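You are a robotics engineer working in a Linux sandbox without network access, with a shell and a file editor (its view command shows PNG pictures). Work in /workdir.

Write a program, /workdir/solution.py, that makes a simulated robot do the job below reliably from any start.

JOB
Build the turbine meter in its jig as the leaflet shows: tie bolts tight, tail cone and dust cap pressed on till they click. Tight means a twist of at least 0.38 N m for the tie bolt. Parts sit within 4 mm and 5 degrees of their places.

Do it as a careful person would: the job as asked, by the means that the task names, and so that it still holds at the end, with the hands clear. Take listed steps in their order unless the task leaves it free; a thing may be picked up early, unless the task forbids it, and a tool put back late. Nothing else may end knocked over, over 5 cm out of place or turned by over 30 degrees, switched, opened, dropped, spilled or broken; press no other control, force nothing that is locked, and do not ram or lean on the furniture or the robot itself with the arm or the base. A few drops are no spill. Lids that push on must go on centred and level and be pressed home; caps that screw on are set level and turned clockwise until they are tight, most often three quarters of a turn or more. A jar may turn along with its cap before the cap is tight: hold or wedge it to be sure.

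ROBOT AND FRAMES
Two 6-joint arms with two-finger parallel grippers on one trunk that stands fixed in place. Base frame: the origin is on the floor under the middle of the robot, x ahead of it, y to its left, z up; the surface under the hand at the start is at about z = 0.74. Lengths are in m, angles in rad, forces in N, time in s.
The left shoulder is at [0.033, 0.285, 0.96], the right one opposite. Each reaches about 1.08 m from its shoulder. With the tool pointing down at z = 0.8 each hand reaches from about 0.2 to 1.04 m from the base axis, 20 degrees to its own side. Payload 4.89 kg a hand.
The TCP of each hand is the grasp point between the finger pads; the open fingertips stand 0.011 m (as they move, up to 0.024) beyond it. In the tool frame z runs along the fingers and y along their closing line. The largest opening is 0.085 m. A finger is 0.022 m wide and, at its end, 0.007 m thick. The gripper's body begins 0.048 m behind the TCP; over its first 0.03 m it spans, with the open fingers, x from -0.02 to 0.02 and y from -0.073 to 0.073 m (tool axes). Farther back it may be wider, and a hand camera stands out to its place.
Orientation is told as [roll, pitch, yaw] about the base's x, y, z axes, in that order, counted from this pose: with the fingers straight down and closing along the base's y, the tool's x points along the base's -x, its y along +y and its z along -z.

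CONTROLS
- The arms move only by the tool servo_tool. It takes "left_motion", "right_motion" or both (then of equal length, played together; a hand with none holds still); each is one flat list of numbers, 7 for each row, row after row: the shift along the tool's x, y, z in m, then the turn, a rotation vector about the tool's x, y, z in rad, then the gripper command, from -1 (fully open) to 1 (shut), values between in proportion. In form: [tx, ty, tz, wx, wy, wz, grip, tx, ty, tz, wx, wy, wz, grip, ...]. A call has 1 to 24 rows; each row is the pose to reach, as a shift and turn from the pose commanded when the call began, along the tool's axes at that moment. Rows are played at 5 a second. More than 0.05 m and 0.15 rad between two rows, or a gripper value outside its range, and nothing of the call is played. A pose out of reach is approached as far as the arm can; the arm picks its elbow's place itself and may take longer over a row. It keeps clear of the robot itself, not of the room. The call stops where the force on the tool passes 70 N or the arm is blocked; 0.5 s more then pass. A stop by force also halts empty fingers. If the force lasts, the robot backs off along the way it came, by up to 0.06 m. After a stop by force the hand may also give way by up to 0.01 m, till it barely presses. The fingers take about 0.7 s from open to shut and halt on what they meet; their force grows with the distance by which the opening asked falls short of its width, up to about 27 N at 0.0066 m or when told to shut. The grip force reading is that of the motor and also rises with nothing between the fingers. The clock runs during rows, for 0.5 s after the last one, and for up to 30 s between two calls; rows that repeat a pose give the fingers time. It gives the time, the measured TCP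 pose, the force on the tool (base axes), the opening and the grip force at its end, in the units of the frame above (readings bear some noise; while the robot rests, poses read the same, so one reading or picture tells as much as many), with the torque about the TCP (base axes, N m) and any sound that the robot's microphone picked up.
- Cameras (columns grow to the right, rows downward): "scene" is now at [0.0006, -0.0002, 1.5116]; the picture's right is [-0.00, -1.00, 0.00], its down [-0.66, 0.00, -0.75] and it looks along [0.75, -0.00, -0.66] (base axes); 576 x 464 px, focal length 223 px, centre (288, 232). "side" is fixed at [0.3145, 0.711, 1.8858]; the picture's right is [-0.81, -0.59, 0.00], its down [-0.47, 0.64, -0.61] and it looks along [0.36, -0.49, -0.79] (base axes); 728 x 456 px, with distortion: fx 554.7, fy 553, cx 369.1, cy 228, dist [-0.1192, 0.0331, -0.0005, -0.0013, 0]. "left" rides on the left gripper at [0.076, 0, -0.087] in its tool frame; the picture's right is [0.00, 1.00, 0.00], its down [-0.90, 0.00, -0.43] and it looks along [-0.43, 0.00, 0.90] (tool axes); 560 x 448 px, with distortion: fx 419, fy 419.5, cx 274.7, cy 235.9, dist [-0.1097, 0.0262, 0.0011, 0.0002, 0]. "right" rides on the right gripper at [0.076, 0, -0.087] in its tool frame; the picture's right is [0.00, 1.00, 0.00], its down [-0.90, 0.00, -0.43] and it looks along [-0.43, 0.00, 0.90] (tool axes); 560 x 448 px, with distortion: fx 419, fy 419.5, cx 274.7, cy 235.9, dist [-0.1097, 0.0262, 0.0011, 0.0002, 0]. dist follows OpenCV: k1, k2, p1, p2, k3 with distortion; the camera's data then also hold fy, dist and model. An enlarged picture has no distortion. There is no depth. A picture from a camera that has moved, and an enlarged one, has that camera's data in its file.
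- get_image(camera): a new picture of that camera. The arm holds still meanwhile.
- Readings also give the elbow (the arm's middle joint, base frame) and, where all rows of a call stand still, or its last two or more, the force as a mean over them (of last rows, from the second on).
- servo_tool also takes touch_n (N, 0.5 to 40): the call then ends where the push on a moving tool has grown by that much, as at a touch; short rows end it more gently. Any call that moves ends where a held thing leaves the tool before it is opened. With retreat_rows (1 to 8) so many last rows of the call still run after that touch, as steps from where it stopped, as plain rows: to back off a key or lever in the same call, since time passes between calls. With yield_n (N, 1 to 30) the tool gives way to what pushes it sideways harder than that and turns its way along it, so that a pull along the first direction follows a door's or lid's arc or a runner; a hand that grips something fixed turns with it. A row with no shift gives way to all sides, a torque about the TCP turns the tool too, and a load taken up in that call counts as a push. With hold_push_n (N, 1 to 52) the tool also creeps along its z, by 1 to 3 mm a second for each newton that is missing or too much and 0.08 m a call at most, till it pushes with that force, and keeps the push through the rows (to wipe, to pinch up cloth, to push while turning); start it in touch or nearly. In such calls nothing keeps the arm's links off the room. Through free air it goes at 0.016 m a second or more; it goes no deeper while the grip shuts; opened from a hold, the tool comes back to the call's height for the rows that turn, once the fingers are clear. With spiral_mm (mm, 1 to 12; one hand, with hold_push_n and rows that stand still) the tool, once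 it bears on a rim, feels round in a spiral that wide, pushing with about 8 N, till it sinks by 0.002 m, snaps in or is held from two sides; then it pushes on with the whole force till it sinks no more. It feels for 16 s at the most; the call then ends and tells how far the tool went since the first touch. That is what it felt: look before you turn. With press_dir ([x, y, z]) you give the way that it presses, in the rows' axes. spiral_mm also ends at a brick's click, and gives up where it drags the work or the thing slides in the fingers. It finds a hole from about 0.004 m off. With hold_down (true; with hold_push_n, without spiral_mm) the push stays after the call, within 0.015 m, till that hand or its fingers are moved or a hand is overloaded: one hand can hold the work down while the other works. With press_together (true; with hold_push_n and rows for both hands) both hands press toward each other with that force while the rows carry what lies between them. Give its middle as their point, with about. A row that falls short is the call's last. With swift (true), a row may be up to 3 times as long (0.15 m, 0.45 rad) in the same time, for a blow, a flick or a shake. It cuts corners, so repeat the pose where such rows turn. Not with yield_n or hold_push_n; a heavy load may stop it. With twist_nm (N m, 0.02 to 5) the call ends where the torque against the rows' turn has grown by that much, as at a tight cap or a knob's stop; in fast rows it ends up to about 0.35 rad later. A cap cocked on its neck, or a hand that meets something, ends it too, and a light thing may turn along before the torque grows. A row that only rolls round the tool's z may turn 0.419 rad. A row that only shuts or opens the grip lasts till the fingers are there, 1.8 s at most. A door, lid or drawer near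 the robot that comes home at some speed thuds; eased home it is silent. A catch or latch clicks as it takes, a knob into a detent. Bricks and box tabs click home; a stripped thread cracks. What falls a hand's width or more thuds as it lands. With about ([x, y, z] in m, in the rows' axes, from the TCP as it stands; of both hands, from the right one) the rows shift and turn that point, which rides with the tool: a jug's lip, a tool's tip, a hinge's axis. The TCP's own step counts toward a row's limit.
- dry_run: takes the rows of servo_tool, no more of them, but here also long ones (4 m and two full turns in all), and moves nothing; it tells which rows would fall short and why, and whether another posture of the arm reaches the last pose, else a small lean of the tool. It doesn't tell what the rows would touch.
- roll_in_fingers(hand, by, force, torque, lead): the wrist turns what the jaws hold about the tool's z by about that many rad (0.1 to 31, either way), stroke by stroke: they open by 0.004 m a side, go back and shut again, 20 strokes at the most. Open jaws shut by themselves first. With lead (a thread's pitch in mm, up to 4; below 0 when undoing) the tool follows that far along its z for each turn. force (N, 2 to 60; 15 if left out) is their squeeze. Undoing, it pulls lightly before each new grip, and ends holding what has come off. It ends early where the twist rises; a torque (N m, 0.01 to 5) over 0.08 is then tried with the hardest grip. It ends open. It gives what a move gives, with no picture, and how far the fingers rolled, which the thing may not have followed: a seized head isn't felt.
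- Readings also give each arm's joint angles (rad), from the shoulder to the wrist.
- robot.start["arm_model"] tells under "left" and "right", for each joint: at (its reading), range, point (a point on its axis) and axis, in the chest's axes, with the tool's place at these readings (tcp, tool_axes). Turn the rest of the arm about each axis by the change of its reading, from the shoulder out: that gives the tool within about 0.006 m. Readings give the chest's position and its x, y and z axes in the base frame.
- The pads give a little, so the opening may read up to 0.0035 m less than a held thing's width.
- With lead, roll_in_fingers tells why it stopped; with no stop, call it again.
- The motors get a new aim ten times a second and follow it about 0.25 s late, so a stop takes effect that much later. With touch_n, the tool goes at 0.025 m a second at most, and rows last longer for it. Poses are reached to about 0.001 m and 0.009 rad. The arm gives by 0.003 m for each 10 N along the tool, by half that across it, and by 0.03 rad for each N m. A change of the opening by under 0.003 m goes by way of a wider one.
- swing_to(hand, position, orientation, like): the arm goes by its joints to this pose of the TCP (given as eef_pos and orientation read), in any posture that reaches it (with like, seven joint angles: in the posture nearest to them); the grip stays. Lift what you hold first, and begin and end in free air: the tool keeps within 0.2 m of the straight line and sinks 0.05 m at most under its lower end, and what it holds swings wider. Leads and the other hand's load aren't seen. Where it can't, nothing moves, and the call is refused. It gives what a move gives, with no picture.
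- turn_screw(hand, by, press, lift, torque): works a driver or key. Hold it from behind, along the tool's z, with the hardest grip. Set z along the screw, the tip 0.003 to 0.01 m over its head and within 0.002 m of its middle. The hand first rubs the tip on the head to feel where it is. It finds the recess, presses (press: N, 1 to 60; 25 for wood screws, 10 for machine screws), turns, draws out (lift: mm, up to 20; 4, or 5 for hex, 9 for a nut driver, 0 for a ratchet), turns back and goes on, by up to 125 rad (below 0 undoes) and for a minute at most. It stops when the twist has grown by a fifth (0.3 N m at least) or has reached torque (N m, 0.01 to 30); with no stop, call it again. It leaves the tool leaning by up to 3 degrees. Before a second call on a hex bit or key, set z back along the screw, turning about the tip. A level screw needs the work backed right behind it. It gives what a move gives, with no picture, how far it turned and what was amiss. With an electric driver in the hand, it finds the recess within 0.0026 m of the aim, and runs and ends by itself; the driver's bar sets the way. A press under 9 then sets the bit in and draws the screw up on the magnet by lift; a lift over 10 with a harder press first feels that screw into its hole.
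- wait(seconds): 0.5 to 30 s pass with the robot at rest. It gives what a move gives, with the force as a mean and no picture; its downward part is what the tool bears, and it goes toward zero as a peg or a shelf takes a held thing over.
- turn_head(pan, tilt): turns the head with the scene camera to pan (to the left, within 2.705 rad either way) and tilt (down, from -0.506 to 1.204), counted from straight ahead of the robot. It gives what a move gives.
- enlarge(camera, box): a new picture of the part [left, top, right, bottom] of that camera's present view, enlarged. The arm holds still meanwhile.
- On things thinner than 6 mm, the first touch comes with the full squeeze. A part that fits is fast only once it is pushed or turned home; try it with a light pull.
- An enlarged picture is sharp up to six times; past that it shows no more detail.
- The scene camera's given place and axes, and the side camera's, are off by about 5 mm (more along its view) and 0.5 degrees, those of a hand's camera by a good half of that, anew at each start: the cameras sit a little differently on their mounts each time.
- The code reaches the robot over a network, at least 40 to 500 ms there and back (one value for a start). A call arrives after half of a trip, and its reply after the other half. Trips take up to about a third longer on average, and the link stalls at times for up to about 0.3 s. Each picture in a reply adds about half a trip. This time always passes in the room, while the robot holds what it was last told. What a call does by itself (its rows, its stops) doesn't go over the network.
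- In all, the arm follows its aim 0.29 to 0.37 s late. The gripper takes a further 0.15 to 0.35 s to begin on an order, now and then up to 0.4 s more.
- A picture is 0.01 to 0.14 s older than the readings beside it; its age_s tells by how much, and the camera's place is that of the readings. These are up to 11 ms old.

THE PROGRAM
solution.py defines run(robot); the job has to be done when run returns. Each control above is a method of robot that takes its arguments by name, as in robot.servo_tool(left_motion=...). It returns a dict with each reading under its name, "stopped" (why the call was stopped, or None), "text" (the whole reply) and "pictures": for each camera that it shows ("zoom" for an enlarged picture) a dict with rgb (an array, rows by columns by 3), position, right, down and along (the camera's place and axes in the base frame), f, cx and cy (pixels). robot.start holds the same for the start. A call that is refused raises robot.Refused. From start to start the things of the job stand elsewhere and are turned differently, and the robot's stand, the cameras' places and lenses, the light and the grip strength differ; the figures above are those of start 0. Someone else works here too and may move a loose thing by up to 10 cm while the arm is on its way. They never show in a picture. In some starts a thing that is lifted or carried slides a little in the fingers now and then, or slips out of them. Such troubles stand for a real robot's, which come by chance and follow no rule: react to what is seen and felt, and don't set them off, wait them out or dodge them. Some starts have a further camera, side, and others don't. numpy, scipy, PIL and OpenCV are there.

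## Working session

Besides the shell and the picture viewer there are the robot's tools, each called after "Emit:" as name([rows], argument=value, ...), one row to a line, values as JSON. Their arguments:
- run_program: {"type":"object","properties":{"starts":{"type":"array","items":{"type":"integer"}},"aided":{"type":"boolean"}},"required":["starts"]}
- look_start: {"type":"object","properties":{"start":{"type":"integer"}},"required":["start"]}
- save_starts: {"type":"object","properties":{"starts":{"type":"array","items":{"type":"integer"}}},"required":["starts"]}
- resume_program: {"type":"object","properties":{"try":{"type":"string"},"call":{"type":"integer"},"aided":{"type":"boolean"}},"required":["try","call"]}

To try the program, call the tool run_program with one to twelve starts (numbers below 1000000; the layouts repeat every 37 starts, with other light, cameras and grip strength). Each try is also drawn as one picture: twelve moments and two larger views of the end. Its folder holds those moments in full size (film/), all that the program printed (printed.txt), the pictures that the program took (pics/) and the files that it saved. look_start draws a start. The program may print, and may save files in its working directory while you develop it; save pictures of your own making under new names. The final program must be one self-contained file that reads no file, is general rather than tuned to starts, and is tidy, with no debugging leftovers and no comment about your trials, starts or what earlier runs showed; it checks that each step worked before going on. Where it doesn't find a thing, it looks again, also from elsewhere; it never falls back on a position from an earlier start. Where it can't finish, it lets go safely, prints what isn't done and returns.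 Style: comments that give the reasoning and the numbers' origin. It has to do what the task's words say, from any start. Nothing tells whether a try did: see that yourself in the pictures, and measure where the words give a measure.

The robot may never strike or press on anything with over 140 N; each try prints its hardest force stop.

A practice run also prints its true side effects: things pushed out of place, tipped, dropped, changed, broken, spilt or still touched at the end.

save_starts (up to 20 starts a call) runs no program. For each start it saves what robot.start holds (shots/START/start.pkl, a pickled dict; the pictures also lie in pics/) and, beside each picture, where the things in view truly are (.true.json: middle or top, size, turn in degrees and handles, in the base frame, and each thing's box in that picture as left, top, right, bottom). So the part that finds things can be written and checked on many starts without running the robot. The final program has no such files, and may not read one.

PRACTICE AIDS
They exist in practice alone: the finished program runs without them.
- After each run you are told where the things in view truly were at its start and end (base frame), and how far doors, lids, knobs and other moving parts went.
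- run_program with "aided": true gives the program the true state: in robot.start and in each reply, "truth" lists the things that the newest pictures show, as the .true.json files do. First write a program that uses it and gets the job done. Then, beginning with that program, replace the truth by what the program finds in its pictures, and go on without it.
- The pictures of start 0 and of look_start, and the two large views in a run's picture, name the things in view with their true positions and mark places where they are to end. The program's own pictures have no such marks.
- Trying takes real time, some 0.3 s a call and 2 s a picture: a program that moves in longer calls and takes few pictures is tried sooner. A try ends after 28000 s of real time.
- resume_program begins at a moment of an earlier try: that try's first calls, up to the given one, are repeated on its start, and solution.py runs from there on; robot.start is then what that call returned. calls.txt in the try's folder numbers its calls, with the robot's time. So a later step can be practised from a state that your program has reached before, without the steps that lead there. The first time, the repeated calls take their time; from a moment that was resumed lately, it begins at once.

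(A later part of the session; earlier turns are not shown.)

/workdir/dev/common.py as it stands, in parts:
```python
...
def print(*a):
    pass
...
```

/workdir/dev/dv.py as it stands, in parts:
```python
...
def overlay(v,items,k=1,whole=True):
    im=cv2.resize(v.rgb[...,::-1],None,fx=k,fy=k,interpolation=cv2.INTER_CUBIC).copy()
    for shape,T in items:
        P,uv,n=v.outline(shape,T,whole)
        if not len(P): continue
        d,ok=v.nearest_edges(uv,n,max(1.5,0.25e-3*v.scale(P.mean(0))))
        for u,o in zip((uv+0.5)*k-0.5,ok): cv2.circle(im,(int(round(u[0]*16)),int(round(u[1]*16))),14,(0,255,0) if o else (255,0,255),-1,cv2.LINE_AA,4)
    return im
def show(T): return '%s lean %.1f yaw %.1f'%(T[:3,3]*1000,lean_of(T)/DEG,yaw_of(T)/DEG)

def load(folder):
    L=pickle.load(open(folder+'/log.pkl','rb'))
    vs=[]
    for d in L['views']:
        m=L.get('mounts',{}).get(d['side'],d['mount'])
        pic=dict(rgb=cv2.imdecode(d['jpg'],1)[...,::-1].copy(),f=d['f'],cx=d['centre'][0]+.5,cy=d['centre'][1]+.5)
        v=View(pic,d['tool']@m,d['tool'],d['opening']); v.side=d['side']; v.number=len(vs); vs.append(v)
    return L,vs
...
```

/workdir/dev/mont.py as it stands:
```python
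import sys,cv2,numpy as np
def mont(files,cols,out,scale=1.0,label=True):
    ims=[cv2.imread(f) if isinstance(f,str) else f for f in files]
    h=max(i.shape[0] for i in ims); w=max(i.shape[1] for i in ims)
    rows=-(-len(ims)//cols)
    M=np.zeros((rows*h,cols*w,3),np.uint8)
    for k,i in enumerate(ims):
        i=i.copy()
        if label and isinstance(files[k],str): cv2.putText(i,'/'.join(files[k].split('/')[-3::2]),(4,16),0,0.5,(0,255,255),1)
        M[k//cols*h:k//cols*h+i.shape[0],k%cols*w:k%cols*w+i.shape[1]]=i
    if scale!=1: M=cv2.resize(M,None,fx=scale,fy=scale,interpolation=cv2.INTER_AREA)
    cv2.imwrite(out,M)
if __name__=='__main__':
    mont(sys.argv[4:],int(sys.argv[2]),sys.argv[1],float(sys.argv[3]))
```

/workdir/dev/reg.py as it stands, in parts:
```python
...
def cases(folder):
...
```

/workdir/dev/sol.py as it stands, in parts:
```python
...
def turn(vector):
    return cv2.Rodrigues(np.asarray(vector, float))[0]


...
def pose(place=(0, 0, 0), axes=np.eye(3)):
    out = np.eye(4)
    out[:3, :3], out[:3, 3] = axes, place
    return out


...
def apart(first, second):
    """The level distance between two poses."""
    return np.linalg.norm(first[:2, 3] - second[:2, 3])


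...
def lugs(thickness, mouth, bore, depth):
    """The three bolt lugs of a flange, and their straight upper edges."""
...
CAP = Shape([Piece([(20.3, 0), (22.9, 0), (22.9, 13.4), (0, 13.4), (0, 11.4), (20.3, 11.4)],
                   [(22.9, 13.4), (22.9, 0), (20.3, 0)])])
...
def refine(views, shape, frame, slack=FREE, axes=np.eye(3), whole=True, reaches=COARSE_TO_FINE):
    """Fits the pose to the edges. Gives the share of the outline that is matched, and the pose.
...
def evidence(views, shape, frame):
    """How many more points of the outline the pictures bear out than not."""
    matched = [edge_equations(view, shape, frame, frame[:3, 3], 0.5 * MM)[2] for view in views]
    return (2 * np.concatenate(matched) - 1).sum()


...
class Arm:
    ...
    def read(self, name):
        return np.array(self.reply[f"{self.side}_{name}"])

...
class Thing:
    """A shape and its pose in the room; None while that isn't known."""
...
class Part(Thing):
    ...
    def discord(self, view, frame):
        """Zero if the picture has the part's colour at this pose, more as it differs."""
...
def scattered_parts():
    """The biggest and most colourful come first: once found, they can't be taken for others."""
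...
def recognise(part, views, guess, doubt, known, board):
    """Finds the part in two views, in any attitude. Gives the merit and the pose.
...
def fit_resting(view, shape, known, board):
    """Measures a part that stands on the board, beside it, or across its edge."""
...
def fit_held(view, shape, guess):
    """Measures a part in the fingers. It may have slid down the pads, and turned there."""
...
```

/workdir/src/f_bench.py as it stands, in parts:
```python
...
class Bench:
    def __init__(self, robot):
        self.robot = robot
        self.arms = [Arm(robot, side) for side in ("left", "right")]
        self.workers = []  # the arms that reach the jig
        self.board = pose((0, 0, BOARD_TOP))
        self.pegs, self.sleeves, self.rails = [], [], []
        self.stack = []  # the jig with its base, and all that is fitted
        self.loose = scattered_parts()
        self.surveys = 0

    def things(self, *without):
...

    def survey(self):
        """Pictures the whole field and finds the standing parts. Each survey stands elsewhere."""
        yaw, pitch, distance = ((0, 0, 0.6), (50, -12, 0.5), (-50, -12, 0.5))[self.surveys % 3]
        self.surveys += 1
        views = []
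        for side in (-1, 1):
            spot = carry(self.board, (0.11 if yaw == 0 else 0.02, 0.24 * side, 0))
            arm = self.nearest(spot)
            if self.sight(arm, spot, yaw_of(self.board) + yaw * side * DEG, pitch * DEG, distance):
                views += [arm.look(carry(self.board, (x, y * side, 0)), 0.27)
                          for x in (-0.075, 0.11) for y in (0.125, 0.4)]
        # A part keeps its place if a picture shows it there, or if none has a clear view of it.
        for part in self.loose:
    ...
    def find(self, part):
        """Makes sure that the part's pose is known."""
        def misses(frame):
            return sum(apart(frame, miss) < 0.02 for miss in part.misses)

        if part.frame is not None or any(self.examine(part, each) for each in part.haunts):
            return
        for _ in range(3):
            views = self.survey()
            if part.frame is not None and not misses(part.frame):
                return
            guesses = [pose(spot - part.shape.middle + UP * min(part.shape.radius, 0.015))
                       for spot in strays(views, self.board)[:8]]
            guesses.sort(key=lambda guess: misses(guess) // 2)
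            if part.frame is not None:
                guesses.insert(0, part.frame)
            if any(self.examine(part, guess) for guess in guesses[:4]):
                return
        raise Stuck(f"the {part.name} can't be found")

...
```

```bash
cd /workdir; export OMP_NUM_THREADS=1 OPENBLAS_NUM_THREADS=1; python3 - <<'EOF'
import re
p='src/f_bench.py'; s=open(p).read()
s=s.replace('''        self.loose = scattered_parts()
        self.surveys = 0
''','''        self.loose = scattered_parts()
''')
s=s.replace('''    def survey(self):
        """Pictures the whole field and finds the standing parts. Each survey stands elsewhere."""
        yaw, pitch, distance = ((0, 0, 0.6), (50, -12, 0.5), (-50, -12, 0.5))[self.surveys % 3]
        self.surveys += 1
''','''    def survey(self, yaw=0, pitch=0, distance=0.6):
        """Pictures the whole field and finds the standing parts. The angles are in degrees."""
''')
s=s.replace('''        for _ in range(3):
            views = self.survey()
''','''        for stand in ((), (50, -12, 0.5), (-50, -12, 0.5), ()):
            views = self.survey(*stand)
''')
s=s.replace('''            guesses.sort(key=lambda guess: misses(guess) // 2)
''','''            # Close to the meter, a spot is more likely to be a shadow among the lugs.
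            guesses.sort(key=lambda guess: misses(guess) // 2 + (apart(guess, self.board) < 0.065))
''')
open(p,'w').write(s)
EOF
dev/build.sh dev/log.py dev/common.py dev/t7.py; cat dev/cap1.py; cat dev/reg.py; grep -n "cap" runs/017_start4/notes.txt runs/017_start6/notes.txt runs/017_start5/notes.txt | cut -c1-200
```

```text
from dv import *
ims=[]
import glob
for s in range(12):
    L,vs=load('/workdir/runs/017_start%d'%s)
    for e in L['events']:
        if e['name']=='dust cap' and e['what']=='locate':
            v=vs[e['view']]; v.camera=e['camera']; v.hands=e['hands']
            pts=carry(e['fit'],CAP.body[0].cloud[::3]); pts=pts[v.shows(pts)]
            px=v.project(pts)
            rgb=np.median(cv2.remap(v.rgb,px[None].astype(np.float32),None,cv2.INTER_LINEAR)[0],0)
            print(s,e['view'],np.median(v.tint(px[None])[0],0),rgb,e['line'][-42:])
            if (s,e['view']) in ((4,228),(2,215),(2,193),(6,148),(6,153),(4,249)):
                im=overlay(v,[(CAP,e['fit'])]); ims.append(im)
mont(ims,3,'/workdir/pics/m.png',0.7)
"""Regression: rerun recognise on logged examine events."""
from dv import *
import re
def cases(folder):
    L,vs=load(folder); ev=L['events']
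    parts={p.name:p for p in scattered_parts()+laid_out_parts(np.eye(4))}
    for e in ev:
        if e['what']=='examine':
            g=re.findall(r'\(([-\d.]+) ([-\d.]+) ([-\d.]+) l([-\d.]+) y([-\d.]+)\)',e['line'])[1]; g=[float(x) for x in g]
            guess=e.get('guess')
            if guess is None:
                guess=pose(np.array(g[:3])/1000,about_z(g[4]*DEG))
                if g[3]>45: guess=pose(guess[:3,3]+[-0.04,0.01,-0.035])
            known=[]
            for s,f in e['screens']:
                sh=getattr(sol,s); P=[p for p in parts.values() if p.shape is sh]
                if P and apart(f,L['board'])>0.05:
                    t=Part(P[0].name,sh,P[0].tint,1,(0,1),1); t.frame=f
                else: t=Thing(sh,f)
                known.append(t)
            yield e,parts[e['name']],[vs[e['view']],vs[e['view']+1]],guess,known,L['board']
POS={(0,34),(0,38),(2,22),(2,32),(5,20),(5,36),(5,52),(6,30),(6,39),(6,49),(6,58),(7,62),(9,28),(9,40),(9,53),(11,46)}
NEG={(5,18),(5,30),(5,48),(6,18),(6,20),(6,37),(7,46),(7,50),(7,66),(7,68),(9,18),(5,66)}
if __name__=='__main__':
    want=POS if sys.argv[1]=='pos' else NEG if sys.argv[1]=='neg' else eval(sys.argv[1])
    ims=[]
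    for s in sorted({s for s,_ in want}):
        for e,part,views,guess,known,B in cases('/workdir/runs/016_start%d'%s):
            if (s,e['view']) in want:
                t0=time.time(); m,f=recognise(part,views,guess,0.02+part.shape.extent/3,known,B)
                print(s,e['view'],part.name,'%.2f'%m,show(f),'was',e['line'].split(part.name)[1][:5],'%.0fs'%(time.time()-t0),flush=True)
                ims.append(overlay(views[0],[(part.shape,f)]))
    mont(ims,min(6,len(ims)),'/workdir/pics/%s.png'%(sys.argv[2] if len(sys.argv)>2 else 'm'),0.55)
runs/017_start4/notes.txt:7:   68 survey dust cap 0.75 (926.4 -173.9 747.7 l0.0 y-0)
runs/017_start4/notes.txt:851: 2402 STEP fit the dust cap
runs/017_start4/notes.txt:852: 2402 plan dust cap right 59.80 [0.05 -0.13] (926.0 -173.9 772.1 l8.0 y-0) (834.7 4.3 921.1 l8.0 y15)
runs/017_start4/notes.txt:853: 2408 locate dust cap 0.90 (926.3 -174.3 747.7 l0.0 y-0) 0.32 #228
runs/017_start4/notes.txt:854: 2408 TROUBLE the dust cap is not where it was seen
runs/017_start4/notes.txt:855: 2419 survey dust cap 0.60 (926.5 -173.8 747.7 l0.0 y-0)
runs/017_start4/notes.txt:856: 2438 examine dust cap 0.61 (926.0 -174.1 761.3 l0.2 y172) (926.5 -173.8 747.7 l0.0 y-0) #237
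runs/017_start4/notes.txt:857: 2438 examine2 dust cap #238
runs/017_start4/notes.txt:858: 2451 examine dust cap 0.62 (926.1 -174.1 761.4 l0.5 y172) (926.0 -174.1 761.3 l0.2 y172) #239
runs/017_start4/notes.txt:859: 2451 examine2 dust cap #240
runs/017_start4/notes.txt:860: 2465 examine dust cap 0.58 (926.0 -174.0 747.8 l1.3 y-0) (926.1 -174.1 761.4 l0.5 y172) #241
runs/017_start4/notes.txt:861: 2465 examine2 dust cap #242
runs/017_start4/notes.txt:862: 2465 TROUBLE no grasp suits the dust cap
runs/017_start4/notes.txt:863: 2465 plan dust cap right 59.80 [0.12 2.64] (911.9 -166.2 770.3 l59.5 y151) (765.0 -112.6 786.9 l30.6 y163)
runs/017_start4/notes.txt:864: 2506 locate dust cap 0.93 (926.0 -174.5 761.4 l0.6 y172) 0.00 #243
runs/017_start4/notes.txt:867: 2522 hold dust cap 0.86 [0.44 -0.05 0.23] [0.01 -0.52 0.34] #244
runs/017_start4/notes.txt:870: 2533 check dust cap 0.83 [-0.93 0.59 -0.64] 1.33 0.36 #245
runs/017_start4/notes.txt:871: 2533 plan dust cap left 59.80 [0.12 0.23] (739.1 -106.8 787.0 l30.0 y-16) (839.5 20.3 914.4 l60.0 y75)
runs/017_start4/notes.txt:872: 2548 locate dust cap 0.82 (757.0 -111.8 770.7 l88.9 y180) 0.00 #246
runs/017_start4/notes.txt:875: 2562 hold dust cap 0.89 [-0.22 0.17 0.82] [-0.01 0.57 -0.33] #247
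runs/017_start4/notes.txt:878: 2570 hold dust cap 0.87 [-0.11 -0.05 0.08] [0.00 0.03 0.20] #248
runs/017_start4/notes.txt:882: 2594 hold dust cap 0.87 [-0.01 0.01 0.04] [-0.00 0.08 -0.15] #249
runs/017_start4/notes.txt:886: 2619 hold dust cap 0.88 [0.39 0.22 0.54] [-0.00 0.00 -0.11] #250
runs/017_start4/notes.txt:890: 2643 hold dust cap 0.88 [-0.52 -0.28 -0.35] [0.01 0.19 0.37] #251
runs/017_start4/notes.txt:894: 2668 hold dust cap 0.89 [0.11 -0.64 0.06] [-0.00 -0.11 -0.10] #252
runs/017_start4/notes.txt:898: 2692 TROUBLE the dust cap doesn't go home
runs/017_start4/notes.txt:902: 2728 examine dust cap 0.73 (868.3 -116.8 761.9 l0.4 y-180) (869.7 -110.4 747.7 l0.0 y0) #253
runs/017_start4/notes.txt:903: 2728 examine2 dust cap #254
runs/017_start4/notes.txt:904: 2742 examine dust cap 0.65 (868.4 -116.9 762.0 l1.0 y180) (868.3 -116.8 761.9 l0.4 y-180) #255
runs/017_start4/notes.txt:905: 2742 examine2 dust cap #256
runs/017_start4/notes.txt:906: 2755 examine dust cap 0.66 (868.4 -116.8 762.0 l0.8 y180) (868.4 -116.9 762.0 l1.0 y180) #257
runs/017_start4/notes.txt:907: 2755 examine2 dust cap #258
runs/017_start4/notes.txt:908: 2755 TROUBLE no grasp suits the dust cap
runs/017_start4/notes.txt:909: 2755 plan dust cap right 59.80 [0.11 -0.23] (856.4 -116.3 772.3 l44.8 y-3) (764.7 -120.1 781.1 l51.2 y-4)
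runs/017_start4/notes.txt:910: 2790 locate dust cap 0.92 (868.2 -117.0 761.8 l0.2 y180) 0.00 #259
runs/017_start4/notes.txt:913: 2798 TROUBLE the fingers didn't get the dust cap
runs/017_start6/notes.txt:7:   76 survey dust cap 0.76 (928.7 -237.3 748.0 l0.0 y-0)
runs/017_start6/notes.txt:264: 1518 plan dust cap right 59.80 [0.03 -0.06] (928.7 -237.3 772.3 l0.0 y-0) (784.8 -45.4 921.3 l0.0 y15)
runs/017_start6/notes.txt:265: 1526 locate dust cap 0.91 (930.3 -236.9 748.0 l0.0 y-0) 0.00 #125
runs/017_start6/notes.txt:268: 1543 FORCED DROP dust cap
runs/017_start6/notes.txt:269: 1543 TROUBLE the dust cap slipped out of the fingers
runs/017_start6/notes.txt:270: 1563 examine dust cap 0.69 (925.7 -237.0 761.6 l0.6 y-180) (930.3 -236.9 748.0 l0.0 y-0) #126
runs/017_start6/notes.txt:271: 1563 examine2 dust cap #127
runs/017_start6/notes.txt:272: 1582 examine dust cap 0.66 (925.6 -237.1 748.4 l1.3 y-0) (925.7 -237.0 761.6 l0.6 y-180) #128
runs/017_start6/notes.txt:273: 1582 examine2 dust cap #129
runs/017_start6/notes.txt:274: 1599 examine dust cap 0.63 (925.4 -236.9 748.4 l0.4 y-0) (925.6 -237.1 748.4 l1.3 y-0) #130
runs/017_start6/notes.txt:275: 1599 examine2 dust cap #131
runs/017_start6/notes.txt:276: 1599 TROUBLE no grasp suits the dust cap
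runs/017_start6/notes.txt:277: 1599 plan dust cap right 59.80 [0.12 -0.19] (917.3 -235.7 773.6 l35.3 y-8) (905.2 5.6 778.7 l57.8 y-54)
runs/017_start6/notes.txt:278: 1635 locate dust cap 0.97 (925.7 -236.9 761.5 l0.3 y-180) 0.00 #132
runs/017_start6/notes.txt:281: 1652 hold dust cap 0.86 [-0.07 0.16 -0.09] [0.01 0.21 -0.10] #133
runs/017_start6/notes.txt:284: 1663 check dust cap 0.65 [-5.52 -3.32 0.66] 0.31 -0.28 #134
runs/017_start6/notes.txt:285: 1663 plan dust cap left 59.80 [0.09 -0.90] (890.2 31.2 787.3 l30.0 y-66) (789.0 -29.6 914.7 l60.0 y75)
runs/017_start6/notes.txt:286: 1675 locate dust cap 0.82 (897.4 15.7 771.1 l87.5 y145) 0.00 #135
runs/017_start6/notes.txt:289: 1694 hold dust cap 0.90 [-0.41 0.00 0.48] [-0.01 0.32 -0.48] #136
runs/017_start6/notes.txt:292: 1706 hold dust cap 0.93 [-0.00 0.03 -0.00] [-0.00 -0.03 -0.09] #137
runs/017_start6/notes.txt:296: 1736 hold dust cap 0.94 [-0.09 0.01 0.06] [-0.00 -0.10 -0.07] #138
runs/017_start6/notes.txt:300: 1766 hold dust cap 0.93 [0.31 0.35 0.39] [0.00 -0.46 0.04] #139
runs/017_start6/notes.txt:304: 1795 hold dust cap 0.93 [-0.44 -0.40 -0.29] [0.00 0.12 0.10] #140
runs/017_start6/notes.txt:308: 1825 hold dust cap 0.91 [0.20 -0.58 0.17] [-0.00 -0.33 -0.01] #141
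runs/017_start6/notes.txt:312: 1854 TROUBLE the dust cap doesn't go home
runs/017_start6/notes.txt:315: 1890 examine dust cap 0.72 (819.6 -170.9 762.0 l1.0 y172) (819.9 -160.5 748.0 l0.0 y0) #142
runs/017_start6/notes.txt:316: 1890 examine2 dust cap #143
runs/017_start6/notes.txt:317: 1906 examine dust cap 0.69 (819.8 -170.9 761.9 l0.6 y172) (819.6 -170.9 762.0 l1.0 y172) #144
runs/017_start6/notes.txt:318: 1906 examine2 dust cap #145
runs/017_start6/notes.txt:319: 1923 examine dust cap 0.75 (819.7 -171.2 761.9 l0.6 y-180) (819.8 -170.9 761.9 l0.6 y172) #146
runs/017_start6/notes.txt:320: 1923 examine2 dust cap #147
runs/017_start6/notes.txt:321: 1923 TROUBLE no grasp suits the dust cap
runs/017_start6/notes.txt:322: 1923 plan dust cap right 59.80 [0.09 0.00] (808.1 -173.0 772.6 l44.5 y9) (903.1 6.3 781.8 l49.6 y-55)
runs/017_start6/notes.txt:323: 1959 locate dust cap 0.88 (819.6 -170.8 761.8 l0.4 y180) 0.42 #148
runs/017_start6/notes.txt:324: 1959 TROUBLE the dust cap is not where it was seen
runs/017_start6/notes.txt:325: 1971 examine dust cap 0.68 (819.7 -171.0 761.6 l0.7 y-180) (819.7 -171.2 761.9 l0.6 y-180) #149
runs/017_start6/notes.txt:326: 1971 examine2 dust cap #150
runs/017_start6/notes.txt:327: 1987 examine dust cap 0.79 (819.6 -171.0 748.1 l0.2 y8) (819.7 -171.0 761.6 l0.7 y-180) #151
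runs/017_start6/notes.txt:328: 1987 examine2 dust cap #152
runs/017_start6/notes.txt:329: 1987 plan dust cap right 59.80 [0.12 -0.01] (819.7 -170.9 772.4 l0.2 y8) (784.8 -45.4 921.3 l0.0 y15)
runs/017_start6/notes.txt:330: 1999 locate dust cap 0.90 (819.8 -170.8 748.1 l0.2 y8) 0.19 #153
runs/017_start6/notes.txt:331: 1999 TROUBLE the dust cap is not where it was seen
runs/017_start6/notes.txt:332: 2010 examine dust cap 0.71 (819.6 -171.0 748.1 l0.5 y8) (819.6 -171.0 748.1 l0.2 y8) #154
runs/017_start6/notes.txt:333: 2010 examine2 dust cap #155
runs/017_start6/notes.txt:334: 2026 examine dust cap 0.64 (819.7 -171.1 762.3 l0.7 y-180) (819.6 -171.0 748.1 l0.5 y8) #156
runs/017_start6/notes.txt:335: 2026 examine2 dust cap #157
runs/017_start6/notes.txt:336: 2042 examine dust cap 0.78 (819.7 -171.2 748.4 l0.4 y8) (819.7 -171.1 762.3 l0.7 y-180) #158
runs/017_start6/notes.txt:337: 2042 examine2 dust cap #159
runs/017_start6/notes.txt:338: 2042 plan dust cap right 59.80 [0.12 -0.01] (819.9 -171.3 772.7 l0.4 y8) (784.8 -45.4 921.3 l0.0 y15)
runs/017_start6/notes.txt:339: 2054 locate dust cap 0.89 (819.6 -170.7 748.4 l0.2 y8) 0.23 #160
runs/017_start6/notes.txt:340: 2054 TROUBLE the dust cap is not where it was seen
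runs/017_start6/notes.txt:341: 2065 examine dust cap 0.70 (819.6 -171.0 748.5 l0.9 y-0) (819.7 -171.2 748.4 l0.4 y8) #161
runs/017_start6/notes.txt:342: 2065 examine2 dust cap #162
runs/017_start6/notes.txt:343: 2082 examine dust cap 0.66 (819.8 -171.0 748.7 l0.8 y-180) (819.6 -171.0 748.5 l0.9 y-0) #163
runs/017_start6/notes.txt:344: 2082 examine2 dust cap #164
runs/017_start6/notes.txt:345: 2097 examine dust cap 0.74 (819.8 -171.3 761.9 l0.7 y180) (819.8 -171.0 748.7 l0.8 y-180) #165
runs/017_start6/notes.txt:346: 2097 examine2 dust cap #166
runs/017_start6/notes.txt:347: 2097 TROUBLE no grasp suits the dust cap
runs/017_start6/notes.txt:348: 2097 plan dust cap right 59.80 [0.09 -0.08] (808.1 -172.2 774.4 l44.7 y4) (904.7 5.0 782.1 l48.0 y-57)
runs/017_start6/notes.txt:349: 2134 locate dust cap 0.89 (819.8 -170.9 761.5 l0.4 y180) 0.33 #167
runs/017_start6/notes.txt:350: 2134 TROUBLE the dust cap is not where it was seen
runs/017_start6/notes.txt:351: 2134 FAILED the dust cap doesn't get to its place
runs/017_start5/notes.txt:7:   73 survey dust cap 0.70 (868.8 -370.7 745.3 l13.5 y0)
runs/017_start5/notes.txt:184: 1100 plan dust cap right 59.80 [0.13 0.99] (868.5 -376.9 769.9 l19.9 y44) (835.1 4.7 922.3 l8.0 y15)
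runs/017_start5/notes.txt:185: 1136 locate dust cap 0.90 (869.7 -370.3 745.0 l12.5 y0) 0.00 #107
runs/017_start5/notes.txt:188: 1153 FORCED DROP dust cap
runs/017_start5/notes.txt:189: 1153 TROUBLE the dust cap slipped out of the fingers
runs/017_start5/notes.txt:190: 1171 examine dust cap -0.14 (877.5 -340.5 762.5 l88.5 y-1) (869.7 -370.3 745.0 l12.5 y0) #108
runs/017_start5/notes.txt:191: 1171 examine2 dust cap #109
runs/017_start5/notes.txt:192: 1194 survey dust cap 0.73 (840.0 -420.6 740.0 l0.0 y0)
runs/017_start5/notes.txt:193: 1194 plan dust cap right 59.80 [0.12 -0.09] (839.5 -420.5 764.5 l8.0 y-15) (835.1 4.7 921.5 l8.0 y15)
runs/017_start5/notes.txt:194: 1209 locate dust cap 0.90 (840.0 -420.1 740.0 l0.0 y0) 0.00 #118
runs/017_start5/notes.txt:197: 1224 hold dust cap 0.90 [-0.75 0.07 0.26] [0.19 -0.45 -0.64] #119
runs/017_start5/notes.txt:201: 1240 check dust cap 0.96 [0.10 0.61 -1.59] 0.51 -0.00 #120
```

```bash
cd /workdir/dev; export OMP_NUM_THREADS=1 OPENBLAS_NUM_THREADS=1; cat > cap2.py <<'EOF'
from reg import *
ims=[]
for s,want in ((4,(237,239,241,253,255,257)),(6,(126,128,130,142,144,146,149,151,154,156))):
    for e,part,views,guess,known,B in cases('/workdir/runs/017_start%d'%s):
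        if e['view'] in want and part.shape is CAP:
            t0=time.time(); m,f=recognise(part,views,guess,0.02+part.shape.extent/3,known,B)
            over=f@pose(2*CAP.middle,turn([np.pi,0,0]))
            print(s,e['view'],'%.2f'%m,show(f),'ev',evidence(views,CAP,f),evidence(views,CAP,over),'%.0fs'%(time.time()-t0),flush=True)
            ims.append(overlay(views[0],[(part.shape,f)]))
mont(ims,4,'/workdir/pics/m.png',0.6)
EOF
python3 cap2.py
```

```text
4 237 0.64 [ 925.62 -174.    747.78] lean 4.5 yaw 102.9 ev 199 79 4s
4 239 0.59 [ 926.03 -174.19  748.19] lean 1.4 yaw -0.0 ev 213 93 3s
4 241 0.66 [ 925.81 -173.76  747.71] lean 2.9 yaw 8.1 ev 213 93 4s
4 253 0.74 [ 868.28 -116.77  761.88] lean 179.5 yaw 137.8 ev 271 221 4s
4 255 0.68 [ 868.39 -116.8   761.86] lean 179.1 yaw 79.5 ev 296 228 4s
4 257 0.72 [ 868.45 -116.83  761.99] lean 179.0 yaw 174.6 ev 287 217 4s
6 126 0.66 [ 925.76 -237.12  748.17] lean 0.6 yaw 0.0 ev 214 94 4s
6 128 0.67 [ 925.58 -237.09  748.46] lean 1.2 yaw -8.0 ev 213 93 4s
6 130 0.63 [ 925.36 -236.87  748.36] lean 0.4 yaw -0.0 ev 213 93 5s
6 142 0.71 [ 819.62 -170.93  761.97] lean 179.0 yaw -151.8 ev 335 229 4s
6 144 0.69 [ 819.77 -170.92  761.9 ] lean 179.4 yaw 126.3 ev 288 230 4s
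6 146 0.75 [ 819.74 -171.18  761.89] lean 179.4 yaw 137.3 ev 314 222 4s
6 149 0.70 [ 819.71 -171.08  761.74] lean 179.4 yaw 157.6 ev 311 231 4s
6 151 0.79 [ 819.66 -170.94  761.53] lean 179.7 yaw -112.5 ev 318 230 4s
6 154 0.71 [ 819.76 -171.03  761.48] lean 179.5 yaw -178.9 ev 336 230 4s
6 156 0.68 [ 819.64 -171.15  762.4 ] lean 179.2 yaw -86.0 ev 302 230 4s
```

View /workdir/pics/m.png

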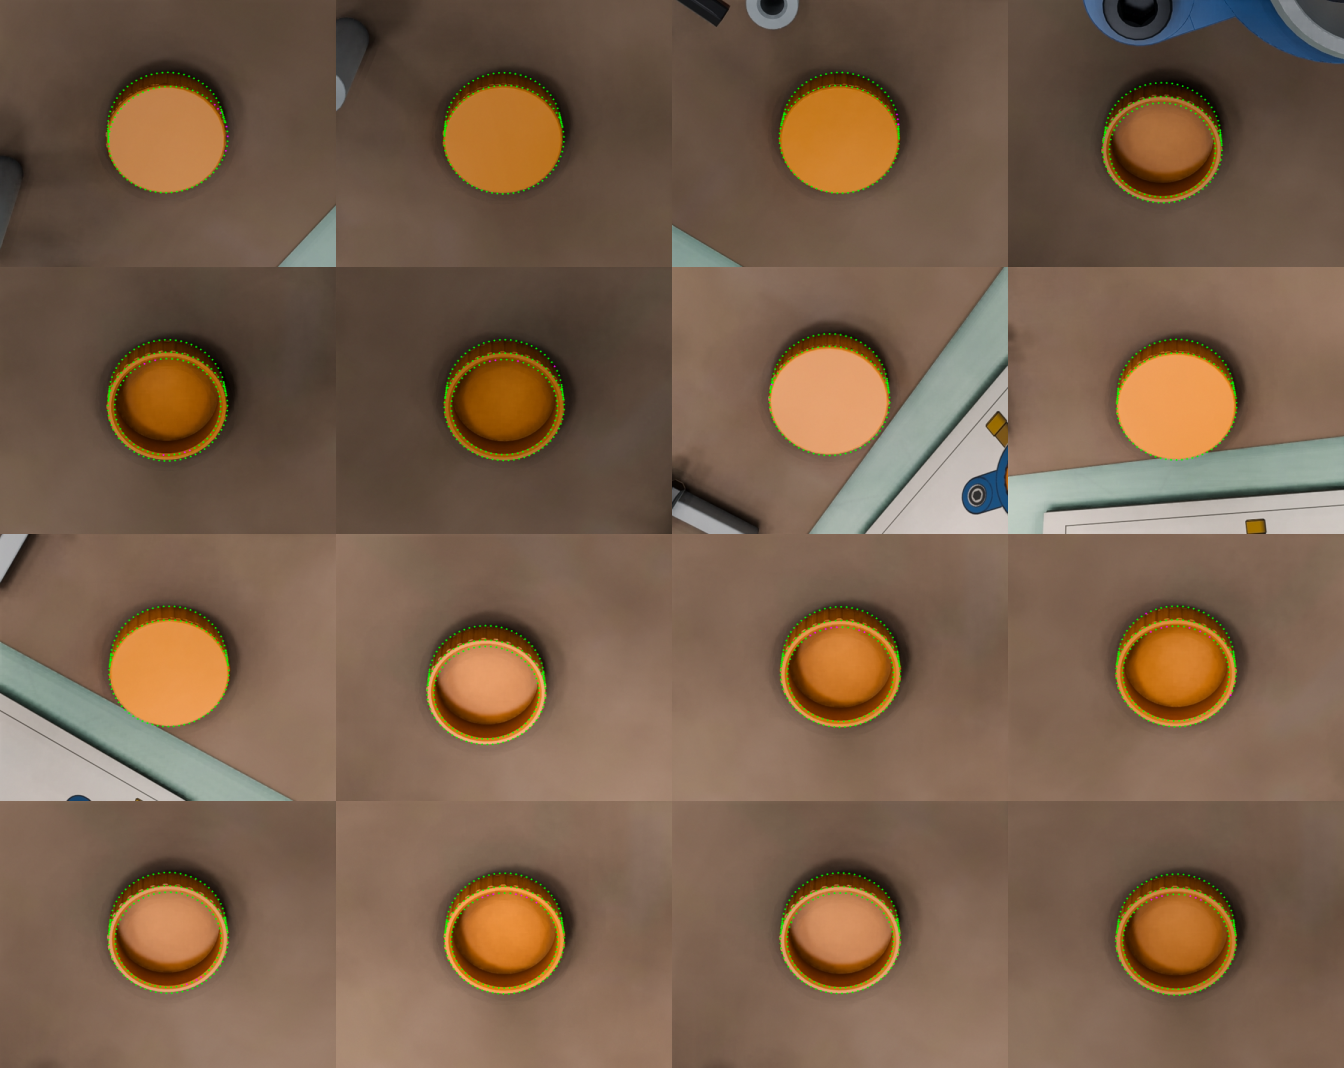

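```bash
cd /workdir/dev; export OMP_NUM_THREADS=1 OPENBLAS_NUM_THREADS=1; cat > cap3.py <<'EOF'
from dv import *
cap=[p for p in scattered_parts() if p.shape is CAP][0]
for s in (2,4,5,6,11):
    L,vs=load('/workdir/runs/017_start%d'%s)
    n=0
    for e in L['events']:
        if e['name']=='dust cap' and e['what'] in('locate','hold','check'):
            v=vs[e['view']]; v.camera=e['camera']; v.hands=e['hands']; v.screens=[Thing(getattr(sol,a),b) for a,b in e['screens']]
            if e['what']=='locate' and e['fit'][2,2]>0.9: m,f=fit_resting(v,CAP,e['fit'],L['board'])
            elif e['what']=='hold': m,f=fit_held(v,CAP,e['fit'])
            else: m,f=refine([v],CAP,e['fit'])
            print(s,e['view'],e['what'],e['line'].split('dust cap')[1][:5],'-> %.2f'%m,(f-e['fit'])[:3,3]*1000,'discord %.2f'%cap.discord(v,f))
            n+=1
            if n>6: break
EOF
python3 cap3.py
```

```text
2 193 locate  0.91 -> 0.93 [-0. -0.  0.] discord 0.00
2 194 hold  0.84 -> 0.88 [ 0.13  0.08 -0.12] discord 0.00
2 195 hold  0.87 -> 0.87 [ 0.02  0.   -0.01] discord 0.00
2 196 hold  0.77 -> 0.80 [ 0.62  0.38 -0.49] discord 0.00
2 197 hold  0.80 -> 0.81 [ 0.09  0.14 -0.19] discord 0.00
2 198 hold  0.80 -> 0.91 [-0.66 -0.26  0.66] discord 0.00
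2 199 hold  0.78 -> 0.83 [-0.41 -0.23  0.37] discord 0.00
4 228 locate  0.90 -> 0.90 [-0.  0. -0.] discord 0.00
4 243 locate  0.93 -> 0.60 [ 0.54 -0.27 -0.85] discord 0.00
4 244 hold  0.86 -> 0.59 [-0.1   0.07 -0.06] discord 0.00
4 245 check  0.83 -> 0.55 [-0.07  0.08 -0.02] discord 0.00
4 246 locate  0.82 -> 0.85 [ 0.15 -0.06 -0.11] discord 0.00
4 247 hold  0.89 -> 0.90 [-0.06 -0.06 -0.11] discord 0.00
4 248 hold  0.87 -> 0.88 [ 0.02 -0.03 -0.06] discord 0.00
5 107 locate  0.90 -> 0.90 [ 0.19  0.13 -0.32] discord 0.00
5 118 locate  0.90 -> 0.90 [-0. -0.  0.] discord 0.00
5 119 hold  0.90 -> 0.91 [ 0.   -0.01  0.01] discord 0.00
5 120 check  0.96 -> 0.96 [ 0.27  0.17 -0.43] discord 0.00
6 125 locate  0.91 -> 0.91 [ 0. -0. -0.] discord 0.00
6 132 locate  0.97 -> 0.63 [ 0.57 -0.04 -0.37] discord 0.00
6 133 hold  0.86 -> 0.62 [ 0.08 -0.07 -0.08] discord 0.00
6 134 check  0.65 -> 0.43 [ 0.04  0.03 -0.06] discord 0.00
6 135 locate  0.82 -> 0.87 [ 0.3  -0.63 -0.48] discord 0.00
6 136 hold  0.90 -> 0.89 [-0.02 -0.03 -0.05] discord 0.00
6 137 hold  0.93 -> 0.93 [ 0.   -0.01 -0.01] discord 0.00
11 199 locate  0.93 -> 0.92 [ 0.  0. -0.] discord 0.00
11 200 hold  0.89 -> 0.87 [ 0.03  0.02 -0.04] discord 0.00
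11 201 check  0.90 -> 0.89 [ 0.17  0.   -0.23] discord 0.00
```

```bash
cd /workdir; cat runs/017_start11/notes.txt | sed -n '/tighten the tie/,$p' | cut -c1-170 | grep -v "tip2\|hold2\|rectify" | head -150
```

```text
 1039 STEP tighten the tie bolts
 1039 plan hex key right 20.80 [0.06 -1.15] (894.1 -477.7 779.0 l30.0 y-90) (817.2 -420.1 825.0 l60.0 y-15)
 1048 locate hex key 0.92 (893.2 -401.0 760.6 l89.9 y180) 0.00 #83
 1057 down [-0.92 0.37 0.41] None
 1058 grip 7.50 [0.80 -0.70 0.10] 37.00
 1068 hold hex key 0.57 [0.66 0.07 0.63] [0.09 -0.29 0.66] #84
 1076 aim [0.81 0.85 -0.05] None
 1078 push 6 [1.68 0.82 55.15] [-0.10 0.20 1.50] stopped in row 6 (right hand): the force on the tool changed by as much as was asked
 1082 hold hex key 0.64 [0.13 0.38 -0.62] [0.05 0.16 -0.13] #86
 1092 aim [0.69 -0.17 0.38] None
 1102 push 6 [0.19 -0.29 2.97] [-3.80 -0.40 0.00] stopped in row 16 (right hand): the force on the tool changed by as much as was asked
 1107 check hex key 0.95 [0.00 -0.53 0.71] 0.74 -1.69 #88
 1107 plan hex key right 20.80 [0.09 -1.88] (836.9 -417.9 836.6 l30.0 y-107) (837.1 -417.3 836.0 l30.0 y-105)
 1113 locate hex key 0.80 (835.0 -425.3 748.1 l0.0 y74) 0.00 #89
 1122 down [-0.28 0.59 -0.38] None
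 1123 grip 6.10 [2.10 -1.40 0.70] 35.60
 1126 stroke right -69.50 186.00
 1138 head bolt [-2.98 0.03 0.93] (42.7 -1.1 143.9 l0.0 y-0)
 1138 tip key 0.70 [-0.18 0.05 -2.85] #90
 1138 grip is [-0.36 0.01 2.59] 0.14
 1147 set [0.00 0.28 -0.17]
 1154 run IN False 185.98 [-0.38 0.03 -5.20] [0.20 0.90 2.50] 0.00
 1161 head bolt [-0.19 0.24 -0.55] (42.5 -0.8 143.4 l0.0 y-0)
 1161 tip key 0.76 [0.57 0.06 0.02] #92
 1161 grip is [-0.36 0.01 2.52] 0.46
 1174 set [-0.08 0.78 0.36]
 1181 run IN False 186.12 [0.25 0.35 -5.08] [-0.40 -1.60 2.80] 0.00
 1189 head bolt [0.29 0.21 -0.72] (42.8 -0.6 142.7 l0.0 y-0)
 1189 tip key 0.71 [0.03 0.09 -0.49] #94
 1189 grip is [-0.36 0.01 3.01] 0.49
 1203 set [-0.18 0.19 -4.52]
 1210 run IN False 186.32 [-0.28 -0.01 -5.14] [-1.50 0.10 4.70] 0.00
 1217 head bolt [0.13 0.39 -0.29] (42.9 -0.2 142.4 l0.0 y-0)
 1217 tip key 0.73 [0.29 -0.01 -0.18] #96
 1217 grip is [-0.36 0.01 3.16] 0.66
 1230 set [-1.85 0.32 -0.00]
 1237 run out False 185.72 [-2.01 1.25 -0.12] [-1.30 0.70 3.40] 0.00
 1245 head bolt [-0.16 -0.10 -0.57] (42.7 -0.3 141.8 l0.0 y-0)
 1245 tip key 0.76 [0.51 0.03 -0.14] #98
 1245 grip is [-0.36 0.01 3.26] 0.97
 1259 set [-0.09 0.27 0.25]
 1266 run IN False 185.97 [-0.17 -0.48 -4.96] [0.20 -0.50 4.40] 0.00
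 1273 head bolt [-0.09 -0.06 -0.37] (42.6 -0.4 141.4 l0.0 y-0)
 1273 tip key 0.75 [0.04 -0.04 -0.57] #100
 1273 grip is [-0.36 0.01 3.83] 0.99
 1285 set [0.12 0.11 -4.92]
 1292 run IN False 185.78 [0.56 -0.73 -5.61] [-2.10 0.20 3.20] 0.00
 1300 head bolt [0.19 0.11 -0.58] (42.8 -0.3 140.8 l0.0 y-0)
 1300 tip key 0.71 [0.74 0.09 0.10] #102
 1300 grip is [-0.36 0.01 3.67] 1.46
 1314 set [0.16 0.22 -4.65]
 1321 run IN False 186.12 [-0.23 -0.36 -5.61] [0.10 0.20 2.80] 0.00
 1329 head bolt [-0.09 -0.21 -0.97] (42.7 -0.5 139.9 l0.0 y-0)
 1329 tip key 0.75 [0.55 -0.01 -0.05] #104
 1329 grip is [-0.36 0.01 3.68] 1.80
 1343 set [0.08 0.27 -4.35]
 1350 run IN False 185.76 [0.06 0.42 -4.97] [0.70 -2.90 3.70] 0.00
 1358 head bolt [0.52 0.87 -0.17] (43.3 0.4 139.7 l0.0 y-0)
 1358 tip key 0.76 [0.30 -0.03 -0.01] #106
 1358 grip is [-0.36 0.01 3.66] 1.98
 1371 set [0.07 0.22 -4.67]
 1378 run IN False 186.14 [-0.19 0.34 -5.19] [0.00 -0.40 4.30] 0.00
 1386 head bolt [-0.03 0.18 -0.80] (43.2 0.5 138.9 l0.0 y-0)
 1386 tip key 0.70 [-0.46 -0.04 -7.43] #108
 1386 grip is [-0.36 0.01 11.13] 1.71
 1402 hold hex key 0.67 [0.14 0.16 0.36] [-0.04 -1.22 0.11] #110
 1411 aim [-0.50 -0.27 1.09] None
 1419 push 6 [-0.00 -0.27 15.69] [0.60 0.10 -0.50] stopped in row 8 (right hand): the force on the tool changed by as much as was asked
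 1424 hold hex key 0.69 [-0.34 0.63 -0.47] [-0.49 -0.18 -0.13] #112
 1434 aim [0.06 0.72 0.32] None
 1445 push 6 [0.39 -0.45 0.94] [0.10 -0.80 0.70] stopped in row 18 (right hand): the force on the tool changed by as much as was asked
 1450 check hex key 0.84 [-0.66 -1.08 -0.08] 0.16 0.04 #114
 1450 plan hex key right 20.80 [0.10 -1.85] (836.5 -418.5 836.0 l30.0 y-105) (837.1 -417.3 836.0 l30.0 y-105)
 1453 locate hex key 0.79 (834.8 -424.7 747.5 l0.0 y75) 0.00 #115
 1460 down [-0.97 -0.02 0.81] None
 1462 grip 5.80 [-0.50 -0.20 0.00] 35.70
 1464 stroke right -69.50 186.00
 1476 head bolt [0.11 0.11 0.00] (43.3 0.6 138.9 l0.0 y-0)
 1476 tip key 0.72 [-0.45 0.05 0.44] #116
 1476 grip is [-0.94 -0.02 0.41] 0.53
 1488 set [-0.15 0.14 -1.18]
 1496 run IN False 186.00 [-0.23 -0.37 -5.60] [-1.10 1.10 5.50] 0.00
 1503 head bolt [0.20 -0.13 -0.65] (43.5 0.5 138.3 l0.0 y-0)
 1503 tip key 0.72 [0.67 0.08 0.15] #118
 1503 grip is [-0.94 -0.02 0.21] 0.22
 1515 set [0.07 -0.45 -0.67]
 1522 run IN False 185.71 [0.21 -0.04 -5.01] [-1.10 -2.60 4.90] 0.00
 1529 head bolt [0.03 0.29 -0.60] (43.6 0.8 137.7 l0.0 y-0)
 1529 tip key 0.69 [0.07 0.08 -0.56] #120
 1529 grip is [-0.94 -0.02 0.77] 0.24
 1542 set [0.20 0.04 -0.80]
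 1552 run IN True 186.14 [-0.23 -0.71 -5.59] [-0.50 -1.00 2.80] 0.00
 1559 head bolt [-0.08 0.10 -0.63] (43.5 0.9 137.0 l0.0 y-0)
 1559 tip key 0.68 [0.61 -0.04 0.11] #122
 1559 grip is [-0.94 -0.02 0.61] 0.44
 1572 set [1.06 0.44 0.26]
 1582 run out True 186.11 [1.02 1.06 -0.05] [-0.80 0.20 3.40] 0.00
 1589 head bolt [-0.11 -0.24 -0.31] (43.4 0.7 136.7 l0.0 y-0)
 1589 tip key 0.73 [0.42 0.01 -0.11] #124
 1589 grip is [-0.94 -0.02 0.69] 0.68
 1602 set [-0.12 -0.23 0.60]
 1612 pull -211.53 0.07 5.80 [-0.30 -0.50 2.30] [-0.21 0.17 -4.91]
 1614 pull -214.53 0.31 5.80 [0.50 -1.50 2.60] [0.22 0.73 -4.91]
 1615 pull -217.53 0.38 5.80 [0.00 -1.30 2.40] [-0.33 0.10 -4.91]
 1617 pull -220.53 0.42 6.50 [0.10 -2.60 3.80] [-0.20 0.34 -4.92]
 1619 pull -223.53 0.46 6.50 [1.10 -3.00 5.40] [0.50 0.48 -4.70]
 1620 pull -226.53 0.54 6.50 [0.30 -3.10 3.60] [0.86 0.85 -4.71]
 1622 ease -222.53 0.11 5.80
 1623 ease -218.53 0.01 5.80
 1623 run IN True 149.03 [-0.22 -0.95 -5.06] [0.20 -2.00 3.60] 0.54
 1625 stroke right -64.50 186.00
 1633 head bolt [0.03 0.59 0.86] (-20.8 37.2 143.8 l0.0 y-0)
 1633 tip key 0.66 [-0.32 0.07 -0.35] #126
 1633 grip is [-0.94 -0.02 1.06] 0.51
 1647 set [0.52 0.88 -4.84]
 1654 run IN False 185.94 [0.80 1.49 -5.12] [-0.80 -4.30 5.80] 0.00
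 1662 head bolt [-0.33 0.36 -0.47] (-21.1 37.6 143.4 l0.0 y-0)
 1662 tip key 0.62 [0.85 -0.00 0.11] #128
 1662 grip is [-0.94 -0.02 0.88] 1.01
 1675 set [-0.99 -0.74 0.16]
 1682 run IN False 185.81 [-0.40 -0.03 -5.05] [0.90 0.00 2.80] 0.00
 1689 head bolt [0.05 0.05 -0.73] (-21.1 37.6 142.6 l0.0 y-0)
 1689 tip key 0.66 [-0.26 -0.10 -5.28] #130
 1689 grip is [-0.94 -0.02 6.18] 0.85
 1702 set [0.67 -0.74 0.40]
 1709 run out False 185.72 [0.44 -0.74 -0.20] [-0.50 0.70 5.10] 0.00
 1716 head bolt [-0.08 0.01 -0.33] (-21.2 37.6 142.3 l0.0 y-0)
 1716 tip key 0.67 [-0.03 0.05 -5.40] #132
 1716 grip is [-0.94 -0.02 11.58] 0.84
 1732 hold hex key 0.66 [-0.11 0.34 0.07] [-0.29 -0.62 -0.04] #134
 1740 aim [0.32 0.30 0.44] None
 1750 push 6 [0.08 -0.42 0.45] [0.10 -0.70 0.60] stopped in row 18 (right hand): the force on the tool changed by as much as was asked
 1755 check hex key 0.83 [-0.45 -1.13 -0.05] 0.11 -0.08 #136
 1755 plan hex key right 20.80 [0.10 -1.85] (836.6 -418.6 836.0 l30.0 y-105) (837.1 -417.3 836.0 l30.0 y-105)
 1758 locate hex key 0.79 (834.9 -425.9 747.5 l0.0 y75) 0.00 #137
 1765 down [0.09 -0.48 0.61] None
 1766 grip 6.20 [-0.70 0.20 0.00] 35.70
 1769 stroke right -37.00 246.00
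 1780 head bolt [0.17 0.11 0.08] (-21.0 37.7 142.4 l0.0 y-0)
 1780 tip key 0.61 [0.94 0.15 0.51] #138
 1780 grip is [0.01 -0.09 0.02] 0.60
 1793 set [-0.16 -0.06 -0.61]
 1801 run IN False 245.91 [0.13 -0.43 -5.59] [-2.70 -1.00 3.70] 0.00
 1810 head bolt [0.06 -0.13 -0.86] (-20.9 37.6 141.5 l0.0 y-0)
 1810 tip key 0.67 [0.93 0.21 -0.00] #140
 1810 grip is [0.01 -0.09 -0.05] 1.19
 1823 set [0.28 0.11 -4.33]
 1832 run IN False 246.46 [-0.21 0.29 -5.58] [-0.70 -1.40 2.60] 0.00
 1841 head bolt [0.03 0.02 -0.83] (-20.9 37.6 140.7 l0.0 y-0)
 1841 tip key 0.65 [0.70 0.01 -0.27] #142
```

```bash
cd /workdir; for s in 0 1 2 3 7 9 10 11; do echo "== $s"; grep -h "TROUBLE\|END\|FAILED" runs/017_start$s/notes.txt | cut -c1-110 | awk '{k=$0; sub(/^ *[0-9]+ /,"",k); if(k!=p) print; p=k}' | head -14; done
```

```text
== 0
  340 TROUBLE the right arm was stopped on its way: stopped in row 10 (right hand): the held thing left the to
  675 TROUBLE the outlet flange slipped out of the fingers
  869 TROUBLE the tie bolt slipped out of the fingers
 1528 TROUBLE the hex key sits badly in the fingers
 1987 END Traceback (most recent call last): |   File "solution.py", line 2286, in guarded |     action() |   
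== 1
  383 TROUBLE the rotor slipped out of the fingers
  595 TROUBLE the clear housing slipped out of the fingers
  884 TROUBLE the outlet flange slipped out of the fingers
 2401 TROUBLE the right arm was stopped on its way: stopped in row 22 (right hand): the held thing left the to
 2569 END s) |            ~~~~~~~~~^^^^^^^^^^^^^^^^^ |   File "solution.py", line 766, in move |     return se
== 2
 2388 TROUBLE the dust cap doesn't go home
 2633 TROUBLE the dust cap is not where it was seen
 2800 END ring |     self.travel(arm, over, below=max(0.025, -(load @ np.c_[arm.aim[2, :3], over[2, :3]]).min(
== 3
 1636 TROUBLE the right arm was stopped on its way: stopped in row 4 (right hand): the held thing left the too
 2315 END Traceback (most recent call last): |   File "solution.py", line 2286, in guarded |     action() |   
== 7
 2647 END Traceback (most recent call last): |   File "solution.py", line 2286, in guarded |     action() |   
== 9
  483 TROUBLE the fingers didn't get the tail cone
 2487 END Traceback (most recent call last): |   File "solution.py", line 2286, in guarded |     action() |   
== 10
  325 TROUBLE the fingers didn't get the bearing
  998 END Traceback (most recent call last): |   File "solution.py", line 2286, in guarded |     action() |   
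== 11
```

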